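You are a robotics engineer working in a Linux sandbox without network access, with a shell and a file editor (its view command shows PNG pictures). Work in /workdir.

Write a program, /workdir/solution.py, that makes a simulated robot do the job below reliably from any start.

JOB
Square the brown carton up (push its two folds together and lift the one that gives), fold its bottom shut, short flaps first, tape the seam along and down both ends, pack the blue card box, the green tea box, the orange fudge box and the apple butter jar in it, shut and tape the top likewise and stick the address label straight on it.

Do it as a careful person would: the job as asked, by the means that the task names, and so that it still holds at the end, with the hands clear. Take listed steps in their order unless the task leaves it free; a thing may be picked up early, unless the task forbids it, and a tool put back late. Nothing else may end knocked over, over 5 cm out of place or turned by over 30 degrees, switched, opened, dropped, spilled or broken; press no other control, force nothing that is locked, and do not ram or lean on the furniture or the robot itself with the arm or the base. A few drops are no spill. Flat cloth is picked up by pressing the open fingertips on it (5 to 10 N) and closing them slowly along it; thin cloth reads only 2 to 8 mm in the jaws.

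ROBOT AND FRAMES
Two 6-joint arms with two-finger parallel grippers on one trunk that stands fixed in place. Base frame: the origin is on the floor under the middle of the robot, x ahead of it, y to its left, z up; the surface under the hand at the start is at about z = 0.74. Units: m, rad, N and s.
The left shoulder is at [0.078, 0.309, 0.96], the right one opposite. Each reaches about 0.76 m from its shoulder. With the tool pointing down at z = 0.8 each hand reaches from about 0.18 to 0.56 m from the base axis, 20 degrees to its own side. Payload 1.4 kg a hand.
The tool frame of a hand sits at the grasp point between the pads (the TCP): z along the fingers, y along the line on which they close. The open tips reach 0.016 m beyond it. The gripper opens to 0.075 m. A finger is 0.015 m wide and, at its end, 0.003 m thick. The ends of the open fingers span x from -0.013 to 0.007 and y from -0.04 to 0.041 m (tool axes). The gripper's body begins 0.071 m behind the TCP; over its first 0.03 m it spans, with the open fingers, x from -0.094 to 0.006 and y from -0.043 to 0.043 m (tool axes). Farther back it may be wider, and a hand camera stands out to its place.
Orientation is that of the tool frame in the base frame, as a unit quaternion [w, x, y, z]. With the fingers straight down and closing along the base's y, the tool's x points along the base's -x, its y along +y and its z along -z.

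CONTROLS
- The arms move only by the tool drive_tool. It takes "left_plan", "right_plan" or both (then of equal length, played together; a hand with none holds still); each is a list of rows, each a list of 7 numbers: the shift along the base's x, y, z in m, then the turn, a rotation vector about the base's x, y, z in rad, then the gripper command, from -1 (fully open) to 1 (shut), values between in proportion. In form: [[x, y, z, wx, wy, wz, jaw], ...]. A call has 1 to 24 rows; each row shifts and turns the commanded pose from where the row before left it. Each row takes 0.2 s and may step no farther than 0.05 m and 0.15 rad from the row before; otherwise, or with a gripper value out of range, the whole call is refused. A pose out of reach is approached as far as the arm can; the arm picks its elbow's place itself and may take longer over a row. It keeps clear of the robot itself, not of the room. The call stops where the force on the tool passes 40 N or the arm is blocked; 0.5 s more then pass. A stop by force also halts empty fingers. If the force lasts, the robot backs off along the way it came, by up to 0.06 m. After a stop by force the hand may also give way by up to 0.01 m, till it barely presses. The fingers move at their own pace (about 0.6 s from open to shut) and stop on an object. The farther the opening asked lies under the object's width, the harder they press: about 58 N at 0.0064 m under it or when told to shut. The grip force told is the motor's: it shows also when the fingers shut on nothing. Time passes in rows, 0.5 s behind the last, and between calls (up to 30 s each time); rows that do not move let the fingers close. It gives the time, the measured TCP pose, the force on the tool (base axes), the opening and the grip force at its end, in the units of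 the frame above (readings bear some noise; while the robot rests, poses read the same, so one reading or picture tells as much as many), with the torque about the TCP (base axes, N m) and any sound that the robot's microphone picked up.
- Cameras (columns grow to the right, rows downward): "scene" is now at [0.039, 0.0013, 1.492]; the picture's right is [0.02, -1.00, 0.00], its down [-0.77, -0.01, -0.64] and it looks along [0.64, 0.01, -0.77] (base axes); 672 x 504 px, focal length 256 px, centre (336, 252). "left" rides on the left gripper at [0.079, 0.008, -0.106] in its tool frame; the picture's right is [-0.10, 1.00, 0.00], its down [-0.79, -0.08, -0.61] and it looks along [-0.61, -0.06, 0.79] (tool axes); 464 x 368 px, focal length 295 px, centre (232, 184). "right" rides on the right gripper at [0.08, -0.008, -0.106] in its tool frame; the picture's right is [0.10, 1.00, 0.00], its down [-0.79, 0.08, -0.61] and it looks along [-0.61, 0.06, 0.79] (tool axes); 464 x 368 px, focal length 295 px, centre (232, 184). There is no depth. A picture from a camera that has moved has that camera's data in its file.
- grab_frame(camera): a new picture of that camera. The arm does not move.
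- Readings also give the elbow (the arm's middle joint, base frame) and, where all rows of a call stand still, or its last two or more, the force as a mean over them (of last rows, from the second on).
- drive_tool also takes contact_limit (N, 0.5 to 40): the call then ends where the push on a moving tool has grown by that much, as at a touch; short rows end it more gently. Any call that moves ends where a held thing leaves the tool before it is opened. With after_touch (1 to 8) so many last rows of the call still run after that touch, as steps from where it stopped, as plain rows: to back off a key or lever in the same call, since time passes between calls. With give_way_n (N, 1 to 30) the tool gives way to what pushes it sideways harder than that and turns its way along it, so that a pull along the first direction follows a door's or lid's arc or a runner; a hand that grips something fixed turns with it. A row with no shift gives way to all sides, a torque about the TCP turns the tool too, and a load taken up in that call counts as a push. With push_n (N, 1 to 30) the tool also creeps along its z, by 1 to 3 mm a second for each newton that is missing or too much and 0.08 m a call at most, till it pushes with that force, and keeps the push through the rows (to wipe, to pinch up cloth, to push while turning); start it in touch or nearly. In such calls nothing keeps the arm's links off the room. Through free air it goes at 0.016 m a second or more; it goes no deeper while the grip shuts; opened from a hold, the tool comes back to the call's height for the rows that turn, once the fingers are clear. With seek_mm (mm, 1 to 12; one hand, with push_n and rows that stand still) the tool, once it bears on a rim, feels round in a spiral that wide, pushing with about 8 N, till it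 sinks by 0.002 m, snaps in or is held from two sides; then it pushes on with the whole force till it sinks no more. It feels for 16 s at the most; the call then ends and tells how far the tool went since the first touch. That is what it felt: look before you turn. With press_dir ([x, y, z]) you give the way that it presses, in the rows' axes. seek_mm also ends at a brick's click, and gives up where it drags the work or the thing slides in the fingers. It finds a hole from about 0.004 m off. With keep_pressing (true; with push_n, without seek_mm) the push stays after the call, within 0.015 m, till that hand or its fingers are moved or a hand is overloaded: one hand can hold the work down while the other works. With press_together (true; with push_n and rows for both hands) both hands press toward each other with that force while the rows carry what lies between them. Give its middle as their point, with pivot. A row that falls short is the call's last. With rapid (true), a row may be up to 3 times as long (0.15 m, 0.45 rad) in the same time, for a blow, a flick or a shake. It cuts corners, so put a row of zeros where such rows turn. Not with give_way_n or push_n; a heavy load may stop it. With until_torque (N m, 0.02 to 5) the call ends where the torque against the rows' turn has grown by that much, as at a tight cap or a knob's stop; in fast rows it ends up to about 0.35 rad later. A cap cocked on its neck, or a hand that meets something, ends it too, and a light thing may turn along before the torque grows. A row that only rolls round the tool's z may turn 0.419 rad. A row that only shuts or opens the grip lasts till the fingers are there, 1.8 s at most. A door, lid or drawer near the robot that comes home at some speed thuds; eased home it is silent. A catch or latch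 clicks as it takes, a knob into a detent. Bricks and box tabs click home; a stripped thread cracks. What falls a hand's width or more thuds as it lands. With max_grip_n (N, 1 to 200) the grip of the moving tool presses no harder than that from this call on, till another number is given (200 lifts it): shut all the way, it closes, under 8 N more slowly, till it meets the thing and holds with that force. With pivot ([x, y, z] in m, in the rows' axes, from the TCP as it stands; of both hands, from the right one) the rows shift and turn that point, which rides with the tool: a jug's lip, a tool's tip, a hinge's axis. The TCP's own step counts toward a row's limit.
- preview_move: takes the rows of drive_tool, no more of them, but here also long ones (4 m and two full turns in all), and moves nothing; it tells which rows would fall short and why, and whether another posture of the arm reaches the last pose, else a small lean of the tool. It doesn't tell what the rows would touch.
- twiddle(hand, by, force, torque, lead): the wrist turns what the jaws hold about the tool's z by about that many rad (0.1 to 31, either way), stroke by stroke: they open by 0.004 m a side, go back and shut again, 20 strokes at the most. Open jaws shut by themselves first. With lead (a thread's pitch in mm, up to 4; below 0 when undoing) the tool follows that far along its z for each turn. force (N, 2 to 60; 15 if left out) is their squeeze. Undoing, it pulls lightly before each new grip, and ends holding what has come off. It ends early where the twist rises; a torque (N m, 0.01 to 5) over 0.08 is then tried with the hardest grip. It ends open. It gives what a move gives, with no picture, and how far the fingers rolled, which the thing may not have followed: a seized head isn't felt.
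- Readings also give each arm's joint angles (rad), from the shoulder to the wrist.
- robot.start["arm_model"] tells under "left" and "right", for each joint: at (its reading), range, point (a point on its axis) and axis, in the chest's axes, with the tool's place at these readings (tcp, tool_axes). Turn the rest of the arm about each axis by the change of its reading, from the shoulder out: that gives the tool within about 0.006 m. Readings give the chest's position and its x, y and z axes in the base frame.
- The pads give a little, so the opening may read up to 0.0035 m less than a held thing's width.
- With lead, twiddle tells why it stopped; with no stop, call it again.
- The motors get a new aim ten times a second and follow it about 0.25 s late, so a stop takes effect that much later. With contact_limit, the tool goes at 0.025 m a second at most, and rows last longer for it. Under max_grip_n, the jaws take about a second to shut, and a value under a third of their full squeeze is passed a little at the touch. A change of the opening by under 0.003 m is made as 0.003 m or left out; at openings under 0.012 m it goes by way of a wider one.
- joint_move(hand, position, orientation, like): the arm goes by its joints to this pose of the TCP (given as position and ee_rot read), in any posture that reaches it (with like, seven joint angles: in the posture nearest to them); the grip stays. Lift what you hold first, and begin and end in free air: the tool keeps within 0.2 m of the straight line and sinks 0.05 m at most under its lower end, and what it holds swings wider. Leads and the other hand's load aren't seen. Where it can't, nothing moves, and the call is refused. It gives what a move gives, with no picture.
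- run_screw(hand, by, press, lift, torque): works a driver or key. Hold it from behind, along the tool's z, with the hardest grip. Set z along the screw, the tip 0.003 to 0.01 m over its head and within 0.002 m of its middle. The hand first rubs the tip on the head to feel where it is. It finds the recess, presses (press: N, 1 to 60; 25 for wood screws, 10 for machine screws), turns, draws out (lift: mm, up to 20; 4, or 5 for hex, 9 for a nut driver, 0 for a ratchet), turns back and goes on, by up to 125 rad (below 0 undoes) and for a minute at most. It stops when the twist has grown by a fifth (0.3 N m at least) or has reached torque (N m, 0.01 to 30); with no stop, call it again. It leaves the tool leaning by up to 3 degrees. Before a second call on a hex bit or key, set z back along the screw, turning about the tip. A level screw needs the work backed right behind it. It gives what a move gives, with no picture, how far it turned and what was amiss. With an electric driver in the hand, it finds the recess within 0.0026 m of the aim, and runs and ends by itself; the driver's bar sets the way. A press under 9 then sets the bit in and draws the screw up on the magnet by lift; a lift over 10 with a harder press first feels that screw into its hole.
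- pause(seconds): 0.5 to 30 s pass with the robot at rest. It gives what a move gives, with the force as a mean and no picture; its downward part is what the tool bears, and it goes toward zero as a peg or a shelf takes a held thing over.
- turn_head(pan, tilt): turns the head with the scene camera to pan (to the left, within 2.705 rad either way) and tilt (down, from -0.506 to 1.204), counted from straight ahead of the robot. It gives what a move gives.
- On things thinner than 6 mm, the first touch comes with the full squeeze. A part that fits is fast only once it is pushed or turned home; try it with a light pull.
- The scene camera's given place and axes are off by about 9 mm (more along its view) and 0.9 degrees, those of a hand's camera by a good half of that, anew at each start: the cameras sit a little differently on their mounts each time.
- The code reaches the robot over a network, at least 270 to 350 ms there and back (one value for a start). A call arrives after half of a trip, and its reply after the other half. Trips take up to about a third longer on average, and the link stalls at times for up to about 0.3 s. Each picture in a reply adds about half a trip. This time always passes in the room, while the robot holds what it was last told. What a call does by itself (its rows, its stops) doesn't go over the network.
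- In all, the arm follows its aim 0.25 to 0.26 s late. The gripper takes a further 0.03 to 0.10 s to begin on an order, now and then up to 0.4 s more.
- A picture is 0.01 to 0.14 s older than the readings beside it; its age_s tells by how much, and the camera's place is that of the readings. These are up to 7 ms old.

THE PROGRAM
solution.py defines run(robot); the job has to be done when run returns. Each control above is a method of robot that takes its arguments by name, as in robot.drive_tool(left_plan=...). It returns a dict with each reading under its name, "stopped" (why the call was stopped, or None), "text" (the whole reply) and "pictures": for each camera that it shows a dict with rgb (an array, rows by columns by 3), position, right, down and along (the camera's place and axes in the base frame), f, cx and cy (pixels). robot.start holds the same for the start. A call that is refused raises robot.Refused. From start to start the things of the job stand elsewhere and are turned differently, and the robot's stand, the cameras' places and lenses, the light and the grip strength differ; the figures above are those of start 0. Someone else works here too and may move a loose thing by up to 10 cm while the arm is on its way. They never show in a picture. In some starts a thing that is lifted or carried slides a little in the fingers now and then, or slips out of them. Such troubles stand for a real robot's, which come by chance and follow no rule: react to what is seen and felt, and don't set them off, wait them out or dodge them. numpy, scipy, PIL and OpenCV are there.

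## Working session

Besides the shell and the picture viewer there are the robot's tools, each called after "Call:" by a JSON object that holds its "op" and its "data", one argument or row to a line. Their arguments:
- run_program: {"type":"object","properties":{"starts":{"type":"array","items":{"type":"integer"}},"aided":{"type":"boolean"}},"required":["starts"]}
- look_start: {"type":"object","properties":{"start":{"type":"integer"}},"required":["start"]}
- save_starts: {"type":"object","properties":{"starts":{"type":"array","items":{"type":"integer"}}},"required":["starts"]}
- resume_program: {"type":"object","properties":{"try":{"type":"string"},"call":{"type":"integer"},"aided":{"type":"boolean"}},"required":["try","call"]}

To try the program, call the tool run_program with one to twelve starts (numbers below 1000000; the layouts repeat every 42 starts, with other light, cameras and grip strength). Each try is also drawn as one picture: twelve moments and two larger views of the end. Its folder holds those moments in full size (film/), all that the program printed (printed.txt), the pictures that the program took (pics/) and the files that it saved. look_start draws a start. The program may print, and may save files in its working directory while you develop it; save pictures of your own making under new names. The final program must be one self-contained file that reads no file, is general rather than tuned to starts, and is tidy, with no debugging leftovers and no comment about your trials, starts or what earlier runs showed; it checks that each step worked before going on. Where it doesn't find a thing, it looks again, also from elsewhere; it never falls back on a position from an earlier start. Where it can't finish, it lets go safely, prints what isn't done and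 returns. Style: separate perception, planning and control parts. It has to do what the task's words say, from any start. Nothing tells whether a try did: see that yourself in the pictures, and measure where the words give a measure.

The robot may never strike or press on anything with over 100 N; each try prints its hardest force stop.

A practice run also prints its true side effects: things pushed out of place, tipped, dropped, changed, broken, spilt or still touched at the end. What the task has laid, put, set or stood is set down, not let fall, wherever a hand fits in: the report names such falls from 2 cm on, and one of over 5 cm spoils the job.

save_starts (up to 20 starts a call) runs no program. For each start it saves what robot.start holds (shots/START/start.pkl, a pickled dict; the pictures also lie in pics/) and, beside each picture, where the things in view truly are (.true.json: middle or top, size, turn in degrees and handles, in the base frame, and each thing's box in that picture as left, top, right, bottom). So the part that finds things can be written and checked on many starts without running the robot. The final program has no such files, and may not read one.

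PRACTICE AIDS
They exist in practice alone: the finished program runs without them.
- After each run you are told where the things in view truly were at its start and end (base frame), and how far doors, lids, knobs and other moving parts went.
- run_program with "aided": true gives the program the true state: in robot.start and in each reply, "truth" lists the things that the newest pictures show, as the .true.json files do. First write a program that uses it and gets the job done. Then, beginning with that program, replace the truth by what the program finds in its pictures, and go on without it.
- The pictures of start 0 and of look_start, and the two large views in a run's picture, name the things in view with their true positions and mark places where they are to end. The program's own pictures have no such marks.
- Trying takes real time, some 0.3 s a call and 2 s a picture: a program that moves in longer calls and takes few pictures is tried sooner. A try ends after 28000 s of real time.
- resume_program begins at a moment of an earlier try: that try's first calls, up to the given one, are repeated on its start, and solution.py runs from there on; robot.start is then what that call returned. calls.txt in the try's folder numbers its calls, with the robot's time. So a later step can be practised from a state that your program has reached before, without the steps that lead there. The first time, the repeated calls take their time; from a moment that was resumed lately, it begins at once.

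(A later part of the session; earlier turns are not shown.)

```bash
cd /workdir && cat > t_174.py <<'E'
import core as c, dv, numpy as np, time
from core import *
job=dv.check('113_start174','stand it bottom')
sc=job.scene; tube=sc.carton; room=sc.room(tube); target=job.places.upturned
print(tube, target, sc.leaflet, sc.feeder, sc.gun, {k:(round(g.x,3),round(g.y,3)) for k,g in sc.goods.items()})
old=c.sweep
def sw(room,points):
    P=points.reshape(-1,3)
    for i,b in enumerate((PLATFORM,*room.boxes)):
        d=b.distance(points)
        if d.min()<0.012: print('   box',i,np.round(b.corners().mean(0),3).tolist(),np.int32(d.min(0)*1000).tolist())
    return old(room,points)
c.sweep=sw
for dx,dy,dyaw in ((0,0,0),(-.02,0,0),(0,-.02,0),(-.02,-.02,0),(0,0,-10),(0,-.04,-20),(-.03,-.06,-30)):
    t=replace(target,x=target.x+dx,y=target.y+dy,yaw=target.yaw+dyaw)
    try: print(dx,dy,dyaw,plan_raising(tube,t,room).cost)
    except Setback as e: print(dx,dy,dyaw,e)
E
OMP_NUM_THREADS=1 timeout 200 python t_174.py; cat src/65_places.py
```

```text
Carton(x=np.float64(0.447540817750038), y=np.float64(-0.27218335645036085), yaw=np.float64(-14.901819077630666), standing=False, shear=np.float64(94.29829066362038), near=0.0, right=0.0, far=0.0, left=0.0, tail_shut=False) Carton(x=np.float64(0.43500000000000005), y=np.float64(-0.19000000000000003), yaw=32, standing=True, shear=90, near=0.0, right=0.0, far=0.0, left=0.0, tail_shut=False) Leaflet(x=np.float64(0.6300004316039816), y=np.float64(-0.25004001287677463), yaw=np.float64(-9.535614200340001)) Feeder(x=np.float64(0.49073319872878174), y=np.float64(0.012508037446491023), yaw=np.float64(0.16902304049688313)) Gun(x=np.float64(0.552043528180947), y=np.float64(-0.6537260662891821), yaw=np.float64(20.223435135822054)) {'blue card box':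 (np.float64(0.468), np.float64(0.16)), 'green tea box': (np.float64(0.253), np.float64(0.175)), 'orange fudge box': (np.float64(0.351), np.float64(0.214)), 'apple butter jar': (np.float64(0.289), np.float64(0.038))}
   box 2 [0.491, 0.013, 0.777] [104, 110, 94, 51, 17, 1, -2, -3]
0 0 0 there is no room to move the thing
   box 2 [0.491, 0.013, 0.777] [104, 110, 94, 51, 17, 1, 5, 14]
-0.02 0 0 there is no room to move the thing
0 -0.02 0 4.3995511092915685
-0.02 -0.02 0 3.0147861588314955
   box 2 [0.491, 0.013, 0.777] [104, 110, 94, 60, 27, 8, 1, 0]
0 0 -10 there is no room to move the thing
0 -0.04 -20 the left hand has no reach for the move
-0.03 -0.06 -30 the left hand has no reach for the move
# ======================================================================================
# Planning: where each step is done
# ======================================================================================

SHUT = dict(near=90.0, right=90.0, far=90.0, left=90.0)


def stage(table):
    """A ball (x, y, z, radius) round the place where the left hand passes goods to the right."""
    return np.array([(max(0.33, table.x + 0.06), 0.075, TABLE_Z, 0.085)])


def around(thing, xs, ys, yaws, scales=(0.05, 0.05, 15)):
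    """Other places for a thing, each with a cost that grows with its distance."""
    return [(np.sum((V(x - thing.x, y - thing.y, yaw - thing.yaw) / scales) ** 2),
             replace(thing, x=x, y=y, yaw=yaw)) for x in xs for y in ys for yaw in yaws]


def resting(table, points, least):
    if table.inset(points).min() < least:
        raise Setback('the place is too near the table\'s edge')


def in_the_way(thing, needed, margin=0.02):
    """Whether a thing comes near any of some balls (x, y, z, radius)."""
    return min((box.distance(needed[:, :3]) - needed[:, 3]).min() for box in thing.boxes()) < margin


def plan_sealing(carton, table, room):
    """Closing and taping the upper end of the standing carton."""
    resting(table, carton.panels()[:4].reshape(-1, 3), -0.005)
    plan = plan_steadying(carton, carton, room)
    short = plan_short_flaps(carton, room, plan.paths[2][-1:])
    return (plan + short + plan_near_flap(carton, room, short.paths[2])
            + plan_long_flaps(replace(carton, near=SPRUNG), room, short.paths[2]) + plan_taping(carton, GUN_GRASP, room))


XS, YS = np.arange(0.345, 0.53, 0.015), np.arange(-0.25, -0.02, 0.02)


def plan_turning(carton, upright, table, room):
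    """A place to lay the half shut carton from which it can be stood upright, and both moves."""
    def turning(tube):
        resting(table, tube.frame.at(-0.131, V(-0.112, 0.112), 0), 0.008)
        return plan_tumble(carton, tube, room) + plan_raising(tube, upright, room)
    return cheapest(around(Carton(0.46, -0.13, 10, shear=90, tail_shut=True), XS, YS, (-10, 0, 10, 20), (0.08, 0.08, 30)),
                    turning, 15)


@dataclass
class Places:
    """The carton as it is to lie or stand for each stage, and the space needed till it first stands, and later."""
    flat: Carton
    upturned: Carton
    upright: Carton
    opening: np.ndarray
    sealing: np.ndarray

    @property
    def needed(self):
        return np.vstack([self.opening, self.sealing])


def choose_places(scene):
    """Places for all stages, as if the goods and the gun were out of the way."""
    table, start = scene.table, scene.carton
    loose = [start, scene.gun, *scene.goods.values()]
    room = scene.room(*loose)

    def squaring(flat):
        resting(table, flat.frame.at(V(-0.146, -0.111), V(0, -0.29), 0), 0.012)
        plan = sweep(room, flat.points()) + plan_squaring(flat, room)
        plan += plan_raising(replace(flat, x=flat.x + NUDGE + 0.004, shear=90), upturned, room)
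        return plan if flat is start else plan + plan_drag(start, flat, room)

    def sealing(carton, spins, later):
        """Sealing at a place to which the carton can be raised, and at which it may spin a little as it is folded."""
        lying = replace(carton, x=0.45, y=min(-0.21, carton.y - 0.07), yaw=0, standing=False)
        plan_raising(lying, carton, scene.room(scene.leaflet, *loose))
        plan = plan_sealing(carton, table, room)
        risks = sum(not is_feasible(plan_sealing, replace(carton, yaw=carton.yaw + spin), table, room) for spin in spins)
        return plan + Plan(cost=later.cost + 12 * risks)

    def at_bottom(carton):
        tube = Carton(0.48, min(-0.12, carton.y), 5)
        return sealing(carton, (-5, 8), plan_tumble(replace(carton, **SHUT), tube, Room([], [])))

    def at_top(carton):
        return sealing(carton, (-8, 5), plan_stowing(GOODS[1], carton, room)
                       + plan_labelling(scene.feeder, replace(carton, **SHUT), scene.room(scene.feeder, *loose)))

    work, yaws = Carton(0.43, -0.12, 38, standing=True, shear=90), range(29, 42, 3)
    upturned, bottom = cheapest(around(work, XS, YS, yaws, (0.05, 0.05, 10)), at_bottom, 30)
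    upright, top = cheapest(around(replace(work, x=0.45, tail_shut=True), XS, YS, yaws, (0.06, 0.06, 10)), at_top, 30)
    turn = plan_turning(replace(upturned, **SHUT), upright, table, room)[1]
    options = around(replace(start, x=0.45, y=-0.14, yaw=0), np.arange(0.395, 0.53, 0.01), np.arange(-0.29, -0.02, 0.02),
                     range(-20, 16, 5), (0.1, 0.1, 25))
    options = [(cost + (max(flat.y - table.y - 0.14, 0) / 0.04) ** 2, flat) for cost, flat in [(-1.5, start)] + options]
    flat, square = cheapest(options, squaring, 30)
    needed = [balls[balls[:, 2] - balls[:, 3] < TABLE_Z + 0.09] for balls in (square.swept(), (bottom + turn + top).swept())]
    return Places(flat, upturned, upright, *needed)


def plan_gun_parking(scene, needed, carton=None):
    """The nearest place for the gun that is out of the way, and from which it can be taken up to tape a given carton."""
    gun, room = scene.gun, scene.room(scene.gun)

    def parking(target):
        resting(scene.table, target.frame.place(np.array([NIL, Gun.ROLL, Gun.CENTRE])), 0.04)
        if in_the_way(target, needed):
            raise Setback('there is no place for the tape gun')
        lifting = plan_gun_lift(target, scene.room(gun, scene.carton).holding(*carton.boxes())).cost if carton else 0
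        return Plan(cost=lifting) + (Plan() if target is gun else plan_gun_slide(gun, target, room))
    options = around(gun, np.arange(0.4, 0.7, 0.025), np.arange(-0.71, -0.4, 0.025), range(0, 71, 10), (0.15, 0.15, 60))
    return cheapest([(-2, gun)] + options, parking)[0]


def plan_gun_clearing(scene, places):
    """A place for the gun that leaves the carton room to open and, if it can be, needs no second move."""
    if not in_the_way(scene.gun, places.opening):
        return scene.gun
    with suppress(Setback):
        return plan_gun_parking(scene, places.needed, places.upturned)
    return plan_gun_parking(scene, places.opening)


def plan_gun_return(gun, home, room):
    """The place nearest to where the gun first lay to which it can be slid back."""
    steps = np.arange(-0.1, 0.101, 0.0125)
    options = [(cost + (turn / 24) ** 2, place.recentred(home.yaw)) for turn in range(-24, 25, 8)
               for cost, place in around(replace(home, yaw=home.yaw + turn), home.x + steps, home.y + steps, [home.yaw + turn])]
    return cheapest(options, lambda target: plan_gun_slide(gun, target, room), 1)[0]


def plan_fetching(good, scene, carton):
    """The move of a good to the stage when the carton stands open for it. The other goods can make way."""
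    room = scene.room(scene.carton, scene.gun, *scene.goods.values()).holding(*carton.boxes())
    options = around(good, *stage(scene.table).T[:2], good.yaw + good.turns(30), (np.inf, np.inf, 120))
    return cheapest(options, lambda target: by_either_hand(lambda arm: plan_move(arm, good, target, room)), 1)[1]


def plan_clearing(good, scene, needed, carton):
    """The nearest place for a good that is out of the way and from which it can be fetched, and the move there."""
    room = scene.room(good)

    def clearing(target, margin):
        resting(scene.table, target.points(), margin / 3)
        if room.space(target.points()).min() < margin + 0.005 or in_the_way(target, needed, margin):
            raise Setback(f'there is no place for the {good.name}')
        return (by_either_hand(lambda arm: plan_move(arm, good, target, room))
                + Plan(cost=plan_fetching(target, scene, carton).cost / 2))
    options = around(good, np.arange(0.23, 0.68, 0.02), np.arange(-0.02, 0.46, 0.02), good.yaw + good.turns(45), (0.2, 0.2, 120))
    with suppress(Setback):
        return cheapest(options, lambda target: clearing(target, 0.03), 6)
    return cheapest(options, lambda target: clearing(target, 0.015), 12)


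def plan_passing(good, scene):
    """A place from which the right hand can pack a good, and the move there."""
    room = scene.room(good)

    def passing(target):
        resting(scene.table, target.points(), 0)
        if room.space(target.points()).min() < 0.025:
            raise Setback(f'there is no place for the {good.name}')
        onward = Plan(cost=plan_packing(target, scene.carton, scene.room(good, scene.carton)).cost)
        return by_either_hand(lambda arm: plan_move(arm, good, target, room)) + onward
    yaws = good.yaw + good.turns(30)
    return cheapest(around(replace(good, x=0.32, y=0.09), np.arange(0.24, 0.44, 0.018), np.arange(-0.02, 0.2, 0.02),
                           yaws, (0.08, 0.06, 150)), passing, 12)
```

```bash
cd /workdir && cp -r src src_113 && python - <<'E'
from ed import *
sub('20',"""        radii[CAMERA_BALL] += 0.012
        return (np.minimum(PLATFORM.distance(centres), TRUNK.distance(centres)) - radii).min(-1) - self.caution
""","""        radii[CAMERA_BALL] += 0.012
        body = np.minimum(PLATFORM.distance(centres), TRUNK.distance(centres)) - radii
        shoulder = (length(centres - self.root) - self.SHOULDER - radii)[..., :len(HAND)]
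        return np.minimum(body.min(-1), shoulder.min(-1)) - self.caution
""")
sub('20',"""    PARKED = V(""","""    SHOULDER = 0.07                     # radius of the arm's root, which its own hand must not meet
    PARKED = V(""")
sub('65','''def plan_turning(''','''def plan_standing(tube, place, room):
    """Where, at or near a place, the lying carton is best stood up, and that move."""
    options = around(place, place.x + V(0, -0.015, 0.015, -0.03), place.y + V(0, -0.015, 0.015, -0.03),
                     place.yaw + V(0, -5), (0.008, 0.008, 2))
    return cheapest(options, lambda target: plan_raising(tube, target, room), 6)


def plan_turning(''')
sub('80',"""    def stand(self, target):
        driver, tube = self.driver, self.look()
        enter, hook, pinch, carry, land, leave = plan_raising(tube, target, self.room(tube))
""","""    def stand(self, place):
        driver, tube = self.driver, self.look()
        target, (enter, hook, pinch, carry, land, leave) = plan_standing(tube, place, self.room(tube))
""")
E
python build.py e_job.py ORACLE=False TRIES=12; cat > t_st.py <<'E'
import core as c, dv, numpy as np, time, glob
from core import *
for d in sorted(glob.glob('runs/11[03]_start*'))+sorted(glob.glob('runs/109_start*')):
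    out=[]
    for step,pl in (('stand it bottom','upturned'),('stand it upright','upright')):
        try: job=dv.check(d[5:],step)
        except ValueError: continue
        sc=job.scene; tube=sc.carton; room=sc.room(tube); place=getattr(job.places,pl); t0=time.time()
        try:
            t,p=plan_standing(tube,place,room); out.append('%d,%d,%d c%.1f %.1fs'%((t.x-place.x)*1000,(t.y-place.y)*1000,t.yaw-place.yaw,p.cost,time.time()-t0))
        except Setback as e: out.append(str(e))
    print(d[5:],out)
E
OMP_NUM_THREADS=1 timeout 250 python t_st.py
```

```text
110_start102 ['0,0,0 c1.6 0.1s', '0,0,0 c0.8 0.1s']
110_start103 ['0,0,0 c0.8 0.1s', '0,0,0 c0.8 0.1s']
110_start104 ['0,0,0 c0.8 0.1s', '0,0,0 c0.8 0.1s']
110_start105 ['0,0,0 c1.0 0.1s', '0,0,0 c0.8 0.1s']
110_start106 ['0,0,0 c0.8 0.1s', '0,0,0 c0.8 0.1s']
110_start107 ['0,0,0 c4.5 0.1s', '0,0,0 c2.5 0.1s']
110_start108 ['0,0,0 c1.5 0.1s', '0,0,0 c0.8 0.1s']
110_start109 ['0,0,0 c1.0 0.1s', '0,0,0 c1.1 0.1s']
110_start110 ['0,0,0 c0.9 0.1s', '0,0,0 c0.8 0.1s']
110_start111 ['0,0,0 c0.8 0.1s', '0,0,0 c0.8 0.1s']
110_start112 ['0,0,0 c0.8 0.1s', '0,0,0 c0.8 0.1s']
110_start132 ['0,0,0 c6.0 0.2s']
113_start113 ['0,0,0 c0.8 0.1s', '0,0,0 c0.8 0.1s']
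113_start114 ['0,0,0 c4.1 0.1s', '0,0,0 c1.1 0.1s']
113_start115 ['0,0,0 c3.0 0.1s', '0,0,0 c0.8 0.1s']
113_start116 ['0,0,0 c0.8 0.1s', '0,0,0 c0.8 0.1s']
113_start117 ['0,0,0 c0.8 0.1s', '0,0,0 c0.8 0.1s']
113_start118 ['0,0,0 c1.7 0.1s', '0,0,0 c0.8 0.1s']
113_start119 ['0,0,0 c1.3 0.1s', '0,0,0 c0.8 0.1s']
113_start120 ['0,0,0 c2.8 0.1s', '0,0,0 c0.6 0.1s']
113_start121 ['0,0,0 c2.0 0.1s', '0,0,0 c0.8 0.1s']
113_start122 ['0,0,0 c1.5 0.1s', '0,0,0 c1.2 0.1s']
113_start123 ['0,0,0 c1.7 0.1s', '0,0,0 c1.1 0.1s']
113_start174 ['0,-14,0 c8.7 0.2s']
109_start100 ['0,0,0 c1.2 0.1s', '0,0,0 c0.8 0.1s']
109_start101 ['0,0,0 c5.4 0.1s', '0,0,0 c2.1 0.1s']
109_start90 []
109_start91 ['0,0,0 c1.7 0.1s', '0,0,0 c0.8 0.1s']
109_start92 ['0,0,0 c3.4 0.1s', '0,0,0 c1.1 0.1s']
109_start93 ['0,0,0 c0.8 0.1s', '0,0,0 c0.8 0.1s']
109_start94 ['0,0,0 c1.5 0.1s', '0,0,0 c1.0 0.1s']
109_start95 ['0,0,0 c1.7 0.1s', '0,0,0 c0.8 0.1s']
109_start96 ['0,0,0 c0.8 0.1s', '0,0,0 c0.8 0.1s']
109_start97 []
109_start98 ['0,0,0 c2.3 0.1s', '0,0,0 c2.1 0.1s']
109_start99 ['0,0,0 c0.8 0.1s', '0,0,0 c0.8 0.1s']
```

```bash
cd /workdir && cat src/10_geometry.py | head -60; cat build.py; awk 'length>125{print FILENAME": "FNR": "length}' src/[0-9]*.py; grep -n "#" src/[0-9]*.py | grep -v "# ====" | sed 's/.*#/#/' | cut -c1-140
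```

```text
"""Erect a flat carton, tape its bottom, pack four goods, tape its top and label it.

Parts: geometry, robot model, things, perception, planning, control, the job.
Units are m, N and s; joint angles are in rad and all other angles in degrees.
A carton's frame has x pointing away from the robot, y along the seam to the left, z up.
"""
import itertools
import re
from collections import Counter
from contextlib import suppress
from dataclasses import dataclass, field, replace

import cv2
import numpy as np
from scipy.optimize import least_squares
from scipy.spatial import cKDTree
from scipy.spatial.transform import Rotation


class Setback(Exception):
    """A step did not go as it should; it may be tried again."""


class Shortfall(Setback):
    """The robot has left out part of a move, as out of reach or too near to itself."""

    def __init__(self, side):
        super().__init__(f'the {side} arm fell short')
        self.side = side


# ======================================================================================
# Geometry
# ======================================================================================

def V(*values):
    return np.array(values, float)


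UP = V(0, 0, 1)
NIL = V(0, 0, 0)
TABLE_Z = 0.74


def axis_turn(axis, degrees):
    """Rotation matrices about a base axis, one for each angle given."""
    angle = np.radians(degrees)
    i, j = (axis + 1) % 3, (axis + 2) % 3
    turn = np.zeros(np.shape(angle) + (3, 3))
    turn[..., axis, axis] = 1
    turn[..., i, i] = turn[..., j, j] = np.cos(angle)
    turn[..., j, i], turn[..., i, j] = np.sin(angle), -np.sin(angle)
    return turn


def Rx(degrees):
    return axis_turn(0, degrees)


def Ry(degrees):
"""build.py [dev_file [RUN STEP] [NAME=value ..]] : solution.py = src parts (+ dev hook, + checkpoint of an earlier run)"""
import sys,glob,base64,pickle
code=''.join(open(f).read() for f in sorted(glob.glob('/workdir/src/[0-9]*.py')))
open('/workdir/core.py','w').write(code+'\n\n'+open('/workdir/src/hook.py').read())
sets=[a for a in sys.argv[1:] if '=' in a]; args=[a for a in sys.argv[1:] if '=' not in a]
if args:
    code+='\n\n'+open('/workdir/src/hook.py').read()+open(args[0]).read()+'\n'+'\n'.join(sets)+'\n'
    if len(args)>1:
        d=sorted(glob.glob('/workdir/runs/%s*'%args[1]))[-1]; C=pickle.load(open(d+'/checks.pkl','rb'))
        name,=[k for k in C if k.startswith(args[2])]
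        n,blob=C[name]; code+='\nCHECK=(%r,%d,%r)\n'%(name,n,base64.b64encode(blob).decode()); print('resume',d.split('/')[-1],'call',n,len(blob))
open('/workdir/solution.py','w').write(code); compile(code,'s','exec')
src/60_scripts.py: 57: 128
src/60_scripts.py: 61: 127
src/60_scripts.py: 81: 129
src/60_scripts.py: 148: 131
src/60_scripts.py: 261: 130
src/65_places.py: 138: 128
src/65_places.py: 159: 129
# Geometry
# Robot model
# fingers down, closing along y, camera toward the robot
# fingertips in the tool frame
# Balls round one half of a hand: x, y, z, radius and the share of the opening added to y.
# The ends of the shut fingers: back and front edge, half the thickness and z of some sections.
# the first balls of HAND cover the ends of the fingers
# radius of the arm's root, which its own hand must not meet
# more distance to keep from the robot itself
# Things
# log of red over green and of green over blue
# spread in hue and least share of the tint's strength
# from which sides, and how far down at least, it can be taken
# as its handle reads in the jaws
# height of the tape's and the handle's middle
# angle between the walls: 0 flat, 90 square
# points of the leaflet that could be taken for the carton
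# Perception
# a raised fingertip shows so far beyond where the arm's model has it
# Planning: paths, reach and clearance
# points, in the tool frame, of what the hand holds
# of the other arm: a radius and a tree of centres for each size
# what is liked, and what the robot keeps between its arms
# flat card may lie between the points
# Planning: the moves of each step
# how far the left fingertip pushes the carton as it finds the ledge
# narrow before the carton topples by itself
# lest the tip slide to the hinge
# nothing may be holding the carton
# the angle to which a folded long flap goes back
# The goods go into two stacks, which leave room for the right short flap to be bent inward. For each: how far
# beyond the seam its middle is, how far it juts out to the left of the hand, how that leans, and what it lies on.
# Planning: where each step is done
# Control
# what the robot has last been told
# weight and its centre in the tool frame
# the arm that takes up the other's push, till the next move
# the jaws wait till they are clear
# The job
# the least angle between the walls that will do
# the angle guessed for a flap that has got away from the finger
# how far off the leaflet should stand, and how far it may be pushed
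# the right wall, where the strip begins, can't be seen
# angles to which the flaps go back if the hands let go
# for a hand: what it carries, and the paths to put that back
# ---- Carrying ----
# a thing that is met askew takes time to turn square
# this presses a gun flat that has tipped in the jaws
# the carton may lie in the gun's way
# ---- Erecting ----
# the soft arms swallow part of a short drag
# ---- Sealing ----
# ---- Packing and labelling ----
```

```bash
cd /workdir && awk 'length>120{print FILENAME":"FNR":"$0}' src/[0-9]*.py; cat > t_sh2.py <<'E'
import core as c, dv, numpy as np, pickle, sys, re, glob
from core import *
rows=[]
for d in sorted(glob.glob('runs/11[03]_start*'))+sorted(glob.glob('runs/109_start*')):
    K=pickle.load(open(d+'/calls.pkl','rb'))
    K=[k for k in K if k[1]=='drive_tool' and k[3]!='' and not k[3].startswith('check')]
    if not K: continue
    for a in ARMS:
        q=np.array([dv.joints(k[2],a) for k in K])
        x,rad=a.balls(q,0.04,ideal=True); rad[CAMERA_BALL]+=.012
        rows.append(int(1000*(length(x-a.root)-a.SHOULDER-rad)[:,:len(HAND)].min()))
print(sorted(rows)[:12])
E
OMP_NUM_THREADS=1 timeout 200 python t_sh2.py; python -m pyflakes --version
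```

```text
src/40_perception.py:324:    near, far = (view.light[view.mask([carton.rim.box((x - 0.03, -0.1, 0), (x + 0.03, 0.1, 0)).corners()]) & ~view.hidden]
src/50_planning.py:124:            least = np.minimum(least, (apart - radii).min(-1) - radius - self.SELF_MARGIN - LEFT.caution - RIGHT.caution)
src/50_planning.py:200:        clear = np.min([room.clearance(arm, path[some].joints()[0], path.gaps.max(), path.held, path[some].aims()[0]).min(-1)
src/60_scripts.py:50:    return choose(12 * (1 + (turns @ sight)[..., 2]), (room, Path(RIGHT, point, turns, OPEN, spot=camera + 0.34 * sight)))
src/60_scripts.py:57:    points = Ry(leaflet.LEAN) @ V(0, 0, 0.06) + vectors(V(-0.035, -0.015, distance, distance - 0.035), 0, V(0.025, 0, 0, 0.025))
src/60_scripts.py:61:        return choose(lean / 30, (room.touching(*leaflet.boxes()), path[:, :2]), (room.touching(*target.boxes()), path[:, 2:]))
src/60_scripts.py:81:            path = Path(arm, vectors(x, (0.15 * both - inward) * arm.side - 0.08, heights), tilted(lean, -arm.side * over, roll),
src/60_scripts.py:146:        edge = tipped(angles, shares, lift).place(hinge) + tipped(np.minimum(angles, last), shares).along(-Carton.FLAP, 0, 0)
src/60_scripts.py:148:        return room, Path(LEFT, points, turn, gap, spot=NIL).within(Frame(edge, tipped(np.clip(angles, first, last), shares).axes))
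src/60_scripts.py:160:    return plan + sweep(room, tipped(np.r_[first / 2, first + (90 - first) * parts], np.r_[0, shares]).place(body[:, None]))
src/60_scripts.py:173:                              vectors(0, -arm.side * force, 0.13 * force), (0, arm.side * OPEN / 2, 0.014)).within(frame)
src/60_scripts.py:212:        push = force * moment / lever * (0.1 * ramp(angles, 90, 60) * blade - back)     # lest the tip slide to the hinge
src/60_scripts.py:214:        push = force * moment / lever * -UP / np.maximum(sind(angles), 0.7)             # nothing may be holding the carton
src/60_scripts.py:259:        points, pushes = flap_keys(TO_LEFT, carton.left, angle, lever, Carton.WIDE / 2 + outside - HOLD_GAP, clear, force)
src/60_scripts.py:261:        return room.beside(*beside), Path(LEFT, points, turn, HOLD_GAP, pushes + extra, (0.003, -HOLD_GAP / 2, 0.016)).within(rim)
src/60_scripts.py:310:        points, pushes = flap_keys(FAR, carton.far, angle, np.interp(angle, (45, 90), (0.055, 0.057)), 0.06, clear, force)
src/60_scripts.py:312:                            pushes + 0.35 * pushes[..., :1] * TO_LEFT + extra, (0, HOLD_GAP / 2, 0.016)).within(carton.rim)
src/60_scripts.py:323:    path = Path(LEFT, vectors(-0.002, 0.06, V(0.085, 0.05, 0.002, 0.002)), Rz(askew) @ tilted(0, left_by, -90), HOLD_GAP,
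src/60_scripts.py:355:    return (choose((lean / 30) ** 2, (room.touching(*gun.boxes()[1:]), grasping(RIGHT, gun.frame, grasp, GUN_GAP, 0.09, 0)),
src/60_scripts.py:388:                  phase((-wall - 0.035, 0.03, 0, 0, 0), (-wall - 0.03, -0.048, 0, 0, 0), (-wall - 0.008, -0.05, 0, 0, 0)),
src/60_scripts.py:404:    return plan + choose(20 * (y - 0.05) + ((tilt - 45) / 20) ** 2, (room.beside(gun.divided([4]), *plan.paths[6:]), press))
src/60_scripts.py:408:    depth = max(min(good.size[2] - 0.004, deepest), good.LEAST_DEPTH) - 0.03 * np.abs(sind(left)) * (good.size[2] < 0.03)
src/65_places.py:35:            + plan_long_flaps(replace(carton, near=SPRUNG), room, short.paths[2]) + plan_taping(carton, GUN_GRASP, room))
src/65_places.py:53:    return cheapest(around(Carton(0.46, -0.13, 10, shear=90, tail_shut=True), XS, YS, (-10, 0, 10, 20), (0.08, 0.08, 30)),
src/65_places.py:88:        risks = sum(not is_feasible(plan_sealing, replace(carton, yaw=carton.yaw + spin), table, room) for spin in spins)
src/65_places.py:103:    options = around(replace(start, x=0.45, y=-0.14, yaw=0), np.arange(0.395, 0.53, 0.01), np.arange(-0.29, -0.02, 0.02),
src/65_places.py:107:    needed = [balls[balls[:, 2] - balls[:, 3] < TABLE_Z + 0.09] for balls in (square.swept(), (bottom + turn + top).swept())]
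src/65_places.py:112:    """The nearest place for the gun that is out of the way, and from which it can be taken up to tape a given carton."""
src/65_places.py:138:               for cost, place in around(replace(home, yaw=home.yaw + turn), home.x + steps, home.y + steps, [home.yaw + turn])]
src/65_places.py:159:    options = around(good, np.arange(0.23, 0.68, 0.02), np.arange(-0.02, 0.46, 0.02), good.yaw + good.turns(45), (0.2, 0.2, 120))
src/70_control.py:93:            short = re.findall(r'(\w+) hand out of reach.*?row (\d+).*?short by ([\d.]+) m and ([\d.]+) rad', reply['text'])
src/75_eye.py:38:        camera = replace(camera, origin=true.place(read.local(camera.origin)), axes=true.axes @ read.axes.T @ camera.axes)
[54, 58, 60, 62, 63, 66, 66, 68, 70, 73, 73, 74]
python3.13: No module named pyflakes
```

```bash
cd /workdir && python build.py && cp solution.py /tmp/before.py && cat > /tmp/wrap.py <<'E'
import glob,io,tokenize
# break each long line at the best place inside brackets, aligned with the opening bracket
def wrap(path):
    while True:
        text=open(path).read(); lines=text.split('\n')
        long=[i for i,l in enumerate(lines) if len(l)>120 and i not in skip]
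        if not long: return
        i=long[0]; line=lines[i]; stack=[]; cands=[]; prev=None; comment=None
        for t in tokenize.generate_tokens(io.StringIO(text).readline):
            if t.start[0]>i+1: break
            if t.start[0]==i+1:
                if t.type==tokenize.COMMENT: comment=t
                if stack and prev.start[0]==i+1 and t.type not in(tokenize.NL,tokenize.COMMENT) and t.start[1]<=120:
                    if prev.string==',' or t.string in('for','+','-','&') and line[t.end[1]]==' ':
                        ind=stack[-1]
                        if ind+len(line)-t.start[1]<=120 and t.start[1]>ind+8:
                            cands.append((len(stack),t.string!='for',prev.string!=',' and t.string!='for',-t.start[1],ind))
            if t.string in '([{' and t.type==tokenize.OP: stack.append(t.end[1])
            if t.string in ')]}' and t.type==tokenize.OP: stack.pop()
            prev=t
        if comment and len(line[:comment.start[1]].rstrip())+2+len(comment.string)<=120:
            lines[i]=line[:comment.start[1]].rstrip().ljust(120-len(comment.string))+comment.string
        elif cands:
            *_,col,ind=min(cands); lines[i:i+1]=[line[:-col].rstrip(),' '*ind+line[-col:]]
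            print(path,i+1); print('\n'.join(lines[i-1:i+3]))
        else: skip.add(i); print('!!',path,i+1,line); continue
        open(path,'w').write('\n'.join(lines))
for p in sorted(glob.glob('/workdir/src/[0-9]*.py')):
    skip=set(); wrap(p)
E
python /tmp/wrap.py; python build.py; python - <<'E'
import ast,re,collections
a=open('/tmp/before.py').read(); b=open('/workdir/solution.py').read()
print(ast.dump(ast.parse(a))==ast.dump(ast.parse(b)))
T=ast.parse(b); cnt=collections.Counter(re.findall(r'\w+',b))
names=[n.name for n in ast.walk(T) if isinstance(n,(ast.FunctionDef,ast.ClassDef))]+[n.id for n in ast.walk(T) if isinstance(n,ast.Name) and isinstance(n.ctx,ast.Store)]+[n.arg for n in ast.walk(T) if isinstance(n,ast.arg)]
print([n for n in set(names) if cnt[n]==1])
print(re.findall(r'.*\b(?:print|open|truth)\b\(.*',b))
E
```

```text
/workdir/src/40_perception.py 324
    """Whether the far flap is down: else the dark inside shows beyond the near one."""
    near, far = (view.light[view.mask([carton.rim.box((x - 0.03, -0.1, 0), (x + 0.03, 0.1, 0)).corners()])
                            & ~view.hidden]
                 for x in (-0.04, 0.04))
/workdir/src/50_planning.py 124
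            apart = tree.query(centres, distance_upper_bound=radius + 0.09)[0]
            least = np.minimum(least, (apart - radii).min(-1) - radius - self.SELF_MARGIN - LEFT.caution
                               - RIGHT.caution)
        return least
/workdir/src/50_planning.py 201
            break
        clear = np.min([room.clearance(arm, path[some].joints()[0], path.gaps.max(), path.held,
                                       path[some].aims()[0]).min(-1)
                        for room, path in phases], 0)
/workdir/src/60_scripts.py 50
    turns = tilted(*choices((-20, 0, 20, 40), (-20, 0, 20), range(-90, 91, 45)))
    return choose(12 * (1 + (turns @ sight)[..., 2]),
                  (room, Path(RIGHT, point, turns, OPEN, spot=camera + 0.34 * sight)))

/workdir/src/60_scripts.py 58
    target = replace(leaflet, x=x, y=y)
    points = Ry(leaflet.LEAN) @ V(0, 0, 0.06) + vectors(V(-0.035, -0.015, distance, distance - 0.035), 0,
                                                        V(0.025, 0, 0, 0.025))

/workdir/src/60_scripts.py 63
        path = Path(arm, points, tilted(lean)).within(leaflet.frame)
        return choose(lean / 30, (room.touching(*leaflet.boxes()), path[:, :2]),
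                      (room.touching(*target.boxes()), path[:, 2:]))
    return by_either_hand(pushing) + sweep(room, target.points())
/workdir/src/60_scripts.py 84
        for arm in arms:
            path = Path(arm, vectors(x, (0.15 * both - inward) * arm.side - 0.08, heights),
                        tilted(lean, -arm.side * over, roll),
                        0 if both else OPEN, downward((7 if both else 13) * pressing)).within(frames)
/workdir/src/60_scripts.py 150
        """The hand tips from its first to its last pitch; beyond that the flap bends."""
        edge = tipped(angles, shares, lift).place(hinge) + tipped(np.minimum(angles, last), shares).along(-Carton.FLAP,
                                                                                                          0, 0)
        points = vectors(0.012, 0, over) - np.asarray(back)[..., None] * turn[..., 2]
/workdir/src/60_scripts.py 153
        points = vectors(0.012, 0, over) - np.asarray(back)[..., None] * turn[..., 2]
        return room, Path(LEFT, points, turn, gap,
                          spot=NIL).within(Frame(edge, tipped(np.clip(angles, first, last), shares).axes))
    parts = np.linspace(0, 1, 7)
/workdir/src/60_scripts.py 166
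    body = tube.frame.child(V(tail, 0, 0)).local(tube.points())
    return plan + sweep(room, tipped(np.r_[first / 2, first + (90 - first) * parts],
                                     np.r_[0, shares]).place(body[:, None]))

/workdir/src/60_scripts.py 180
                              Rz(askew) @ tilted(lean, -arm.side * inward), OPEN,
                              vectors(0, -arm.side * force, 0.13 * force),
                              (0, arm.side * OPEN / 2, 0.014)).within(frame)
        plan += choose((inward - 35) ** 2 / 100 + (lean / 70) ** 2 - askew / 3,
/workdir/src/60_scripts.py 267
        lever = np.interp(angle, (0, 90), (0.062, 0.047))
        points, pushes = flap_keys(TO_LEFT, carton.left, angle, lever, Carton.WIDE / 2 + outside - HOLD_GAP, clear,
                                   force)
        turn = Rz(askew) @ tilted(0, -60 - (last - 60) * ramp(angle, 0, 90), -90)
/workdir/src/60_scripts.py 270
        turn = Rz(askew) @ tilted(0, -60 - (last - 60) * ramp(angle, 0, 90), -90)
        return room.beside(*beside), Path(LEFT, points, turn, HOLD_GAP, pushes + extra,
                                          (0.003, -HOLD_GAP / 2, 0.016)).within(rim)
    angles = np.linspace(-6, 90, 11)
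/workdir/src/60_scripts.py 320
    def phase(angle, clear=0.003, force=1.0, extra=NIL):
        points, pushes = flap_keys(FAR, carton.far, angle, np.interp(angle, (45, 90), (0.055, 0.057)), 0.06, clear,
                                   force)
        return shared, Path(LEFT, points, Rz(askew) @ tilted(0, left_by, -90), HOLD_GAP,
/workdir/src/60_scripts.py 323
        return shared, Path(LEFT, points, Rz(askew) @ tilted(0, left_by, -90), HOLD_GAP,
                            pushes + 0.35 * pushes[..., :1] * TO_LEFT + extra,
                            (0, HOLD_GAP / 2, 0.016)).within(carton.rim)
    plan += choose((askew / 20) ** 2 + ((left_by + 48) / 12) ** 2,
/workdir/src/60_scripts.py 335
    askew, left_by = choices((0, -15, 15, -30), (-48, -40, -56))
    path = Path(LEFT, vectors(-0.002, 0.06, V(0.085, 0.05, 0.002, 0.002)), Rz(askew) @ tilted(0, left_by, -90),
                HOLD_GAP,
                downward([0, 0, 0, 17])).within(carton.rim)
/workdir/src/60_scripts.py 368
    frames = gun.toward(target, np.linspace(0, 1, 9))
    return (choose((lean / 30) ** 2,
                   (room.touching(*gun.boxes()[1:]), grasping(RIGHT, gun.frame, grasp, GUN_GAP, 0.09, 0)),
                   (room, grasping(RIGHT, frames, grasp, 0, 0.002)),
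/workdir/src/60_scripts.py 402
    plan = choose((lowest - 45) / 2,
                  phase((-wall - 0.035, 0.03, 0, 0, 0), (-wall - 0.03, -0.048, 0, 0, 0),
                        (-wall - 0.008, -0.05, 0, 0, 0)),
                  phase(*[(-wall, -0.05, 0, 1.5, 0)] * 2),
/workdir/src/60_scripts.py 419
    gun = plan.paths[4][-1:] + plan.paths[5][:1]
    return plan + choose(20 * (y - 0.05) + ((tilt - 45) / 20) ** 2,
                         (room.beside(gun.divided([4]), *plan.paths[6:]), press))

/workdir/src/60_scripts.py 424
def good_grasp(good, spin, lean, left=0.0, deepest=0.022):
    depth = max(min(good.size[2] - 0.004, deepest),
                good.LEAST_DEPTH) - 0.03 * np.abs(sind(left)) * (good.size[2] < 0.03)
    turn = Rz(spin) @ tilted(lean, left)
/workdir/src/65_places.py 35
    return (plan + short + plan_near_flap(carton, room, short.paths[2])
            + plan_long_flaps(replace(carton, near=SPRUNG), room, short.paths[2])
            + plan_taping(carton, GUN_GRASP, room))

/workdir/src/65_places.py 54
        return plan_tumble(carton, tube, room) + plan_raising(tube, upright, room)
    return cheapest(around(Carton(0.46, -0.13, 10, shear=90, tail_shut=True), XS, YS, (-10, 0, 10, 20),
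                           (0.08, 0.08, 30)),
                    turning, 15)
/workdir/src/65_places.py 90
        plan = plan_sealing(carton, table, room)
        risks = sum(not is_feasible(plan_sealing, replace(carton, yaw=carton.yaw + spin), table, room)
                    for spin in spins)
        return plan + Plan(cost=later.cost + 12 * risks)
/workdir/src/65_places.py 106
    turn = plan_turning(replace(upturned, **SHUT), upright, table, room)[1]
    options = around(replace(start, x=0.45, y=-0.14, yaw=0), np.arange(0.395, 0.53, 0.01),
                     np.arange(-0.29, -0.02, 0.02),
                     range(-20, 16, 5), (0.1, 0.1, 25))
/workdir/src/65_places.py 111
    flat, square = cheapest(options, squaring, 30)
    needed = [balls[balls[:, 2] - balls[:, 3] < TABLE_Z + 0.09]
              for balls in (square.swept(), (bottom + turn + top).swept())]
    return Places(flat, upturned, upright, *needed)
!! /workdir/src/65_places.py 117     """The nearest place for the gun that is out of the way, and from which it can be taken up to tape a given carton."""
/workdir/src/65_places.py 143
    options = [(cost + (turn / 24) ** 2, place.recentred(home.yaw)) for turn in range(-24, 25, 8)
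               for cost,
               place in around(replace(home, yaw=home.yaw + turn), home.x + steps, home.y + steps, [home.yaw + turn])]
    return cheapest(options, lambda target: plan_gun_slide(gun, target, room), 1)[0]
/workdir/src/65_places.py 165
                + Plan(cost=plan_fetching(target, scene, carton).cost / 2))
    options = around(good, np.arange(0.23, 0.68, 0.02), np.arange(-0.02, 0.46, 0.02), good.yaw + good.turns(45),
                     (0.2, 0.2, 120))
    with suppress(Setback):
/workdir/src/70_control.py 93
                raise Setback(reply['stopped'])
            short = re.findall(r'(\w+) hand out of reach.*?row (\d+).*?short by ([\d.]+) m and ([\d.]+) rad',
                               reply['text'])
            for arm, course in courses.items():
/workdir/src/75_eye.py 38
        camera, read, true = Camera.of(picture), self.driver.read_pose(arm), self.driver.pose(arm)
        camera = replace(camera, origin=true.place(read.local(camera.origin)),
                         axes=true.axes @ read.axes.T @ camera.axes)
        view = self.balanced(arm.name, camera, picture)
True
['__len__', '__post_init__', '__iter__', '__getitem__', 'wrapped']
["                print('Not done: ' + '; '.join(names[names.index(name):]) + '.')", "        print('The carton is packed, taped and labelled.')", "                print(f'Trying to {name}: {setback}.')", "                    print(f'Getting the {arm.name} hand clear: {setback}.')", "            print('The label is not quite straight.')"]
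```

```bash
cd /workdir && grep -n "def wrapped" -B2 -A5 src/10_geometry.py; sed -n 318,330p src/40_perception.py; python - <<'E'
from ed import *
import re
t=open('src/10_geometry.py').read(); m=re.search(r'def wrapped.*?\n\n\n',t,re.S); open('src/10_geometry.py','w').write(t.replace(m[0],''))
h=open('src/hook.py').read(); open('src/hook.py','w').write(m[0]+h)
sub('40',"""    near, far = (view.light[view.mask([carton.rim.box((x - 0.03, -0.1, 0), (x + 0.03, 0.1, 0)).corners()])
                            & ~view.hidden]
                 for x in (-0.04, 0.04))
""","""    halves = [carton.rim.box((x - 0.03, -0.1, 0), (x + 0.03, 0.1, 0)) for x in (-0.04, 0.04)]
    near, far = (view.light[view.mask([half.corners()]) & ~view.hidden] for half in halves)
""")
sub('50',"""            apart = tree.query(centres, distance_upper_bound=radius + 0.09)[0]
            least = np.minimum(least, (apart - radii).min(-1) - radius - self.SELF_MARGIN - LEFT.caution
                               - RIGHT.caution)
""","""            apart = tree.query(centres, distance_upper_bound=radius + 0.09)[0] - radii - radius
            least = np.minimum(least, apart.min(-1) - self.SELF_MARGIN - LEFT.caution - RIGHT.caution)
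""")
sub('50',"""path.held,
                                       path[some].aims()[0]).min(-1)
                        for room, path in phases], 0)""","""path.held,
                                       path[some].aims()[0]).min(-1) for room, path in phases], 0)""")
sub('60',"""    points = Ry(leaflet.LEAN) @ V(0, 0, 0.06) + vectors(V(-0.035, -0.015, distance, distance - 0.035), 0,
                                                        V(0.025, 0, 0, 0.025))
""","""    points = (Ry(leaflet.LEAN) @ V(0, 0, 0.06)
              + vectors(V(-0.035, -0.015, distance, distance - 0.035), 0, V(0.025, 0, 0, 0.025)))
""")
sub('60',"""                        tilted(lean, -arm.side * over, roll),
                        0 if both else OPEN, downward(""","""                        tilted(lean, -arm.side * over, roll), 0 if both else OPEN,
                        downward(""")
sub('60',"""        edge = tipped(angles, shares, lift).place(hinge) + tipped(np.minimum(angles, last), shares).along(-Carton.FLAP,
                                                                                                          0, 0)
""","""        edge = (tipped(angles, shares, lift).place(hinge)
                + tipped(np.minimum(angles, last), shares).along(-Carton.FLAP, 0, 0))
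        frames = Frame(edge, tipped(np.clip(angles, first, last), shares).axes)
""")
sub('60',"""        return room, Path(LEFT, points, turn, gap,
                          spot=NIL).within(Frame(edge, tipped(np.clip(angles, first, last), shares).axes))
""","""        return room, Path(LEFT, points, turn, gap, spot=NIL).within(frames)
""")
sub('60',"""    return plan + sweep(room, tipped(np.r_[first / 2, first + (90 - first) * parts],
                                     np.r_[0, shares]).place(body[:, None]))
""","""    stages = tipped(np.r_[first / 2, first + (90 - first) * parts], np.r_[0, shares])
    return plan + sweep(room, stages.place(body[:, None]))
""")
sub('60',"""        lever = np.interp(angle, (0, 90), (0.062, 0.047))
        points, pushes = flap_keys(TO_LEFT, carton.left, angle, lever, Carton.WIDE / 2 + outside - HOLD_GAP, clear,
                                   force)
""","""        lever = np.interp(angle, (0, 90), (0.062, 0.047))
        points, pushes = flap_keys(TO_LEFT, carton.left, angle, lever,
                                   Carton.WIDE / 2 + outside - HOLD_GAP, clear, force)
""")
sub('60',"""        points, pushes = flap_keys(FAR, carton.far, angle, np.interp(angle, (45, 90), (0.055, 0.057)), 0.06, clear,
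                                   force)
""","""        lever = np.interp(angle, (45, 90), (0.055, 0.057))
        points, pushes = flap_keys(FAR, carton.far, angle, lever, 0.06, clear, force)
""")
sub('60',"""                HOLD_GAP,
                downward([0, 0, 0, 17]))""","""                HOLD_GAP, downward([0, 0, 0, 17]))""")
sub('60',"""    depth = max(min(good.size[2] - 0.004, deepest),
                good.LEAST_DEPTH) - 0.03 * np.abs(sind(left)) * (good.size[2] < 0.03)
""","""    depth = (max(min(good.size[2] - 0.004, deepest), good.LEAST_DEPTH)
             - 0.03 * np.abs(sind(left)) * (good.size[2] < 0.03))
""")
sub('65',"""    return cheapest(around(Carton(0.46, -0.13, 10, shear=90, tail_shut=True), XS, YS, (-10, 0, 10, 20),
                           (0.08, 0.08, 30)),
                    turning, 15)
""","""    lying = Carton(0.46, -0.13, 10, shear=90, tail_shut=True)
    return cheapest(around(lying, XS, YS, (-10, 0, 10, 20), (0.08, 0.08, 30)), turning, 15)
""")
sub('65',"""np.arange(-0.29, -0.02, 0.02),
                     range(-20""","""np.arange(-0.29, -0.02, 0.02), range(-20""")
sub('65','"""The nearest place for the gun that is out of the way, and from which it can be taken up to tape a given carton."""','"""The nearest place where the gun is out of the way, and from which it can be taken up to tape a given carton."""')
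sub('65',"""    options = [(cost + (turn / 24) ** 2, place.recentred(home.yaw)) for turn in range(-24, 25, 8)
               for cost,
               place in around(replace(home, yaw=home.yaw + turn), home.x + steps, home.y + steps, [home.yaw + turn])]
""","""    options = [(cost + ((yaw - home.yaw) / 24) ** 2, place.recentred(home.yaw))
               for yaw in home.yaw + np.arange(-24, 25, 8)
               for cost, place in around(replace(home, yaw=yaw), home.x + steps, home.y + steps, [yaw])]
""")
E
python build.py; awk 'length>120' solution.py; cat > t_eq.py <<'E'
import core as c, dv, numpy as np
from core import *
j=dv.check('113_start117','put the tape gun'); s=j.scene
print(plan_gun_return(s.gun,j.first_scene.gun,s.room(s.gun)), j.first_scene.gun)
j=dv.check('113_start117','square the'); s=j.scene; P=j.places
f=dv.check('113_start117','make room').scene; f.leaflet=s.leaflet
Q=choose_places(f); print([brief(x) for x in(P.flat,P.upturned,P.upright,Q.flat,Q.upturned,Q.upright)])
print(plan_push(s.leaflet,.02,s.room(s.leaflet)).cost if is_feasible(plan_push,s.leaflet,.02,s.room(s.leaflet)) else None)
for st,L in dv.logs('113',117): pass
e=[e for e in L if e['note'].startswith('fold the top')][-1]; v,sc=dv.view_of(e); print(is_shut(v,sc.carton))
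E
OMP_NUM_THREADS=1 timeout 200 python t_eq.py; tail -3 solution.py
```

```text
99-
100-
101:def wrapped(degrees, period=360):
102-    return (degrees + period / 2) % period - period / 2
103-
104-
105-@dataclass
106-class Frame:
    gun = fit.refine([gun], dict(slid=0.005, tipped=3), stiffness=3)
    return gun if fit.quality(gun)[0] > 0.2 else None


def is_shut(view, carton):
    """Whether the far flap is down: else the dark inside shows beyond the near one."""
    near, far = (view.light[view.mask([carton.rim.box((x - 0.03, -0.1, 0), (x + 0.03, 0.1, 0)).corners()])
                            & ~view.hidden]
                 for x in (-0.04, 0.04))
    return min(len(near), len(far)) > 20 and np.percentile(far, 20) > 0.6 * np.median(near)


def is_taped(view, carton):
Gun(x=np.float64(0.6558148103314345), y=np.float64(-0.6303551651833087), yaw=np.float64(2.359365400340689)) Gun(x=np.float64(0.6558148103314345), y=np.float64(-0.6303551651833087), yaw=np.float64(2.359365400340689))
['445 -150 0 ly s2 [0 0 0 0]', '435 -110 38 up s90 [0 0 0 0]', '465 -130 38 up s90 [0 0 0 0]', '445 -150 0 ly s2 [0 0 0 0]', '435 -110 38 up s90 [0 0 0 0]', '465 -130 38 up s90 [0 0 0 0]']
1.6666666666666667
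True

def run(robot):
    Job(robot).run()
```

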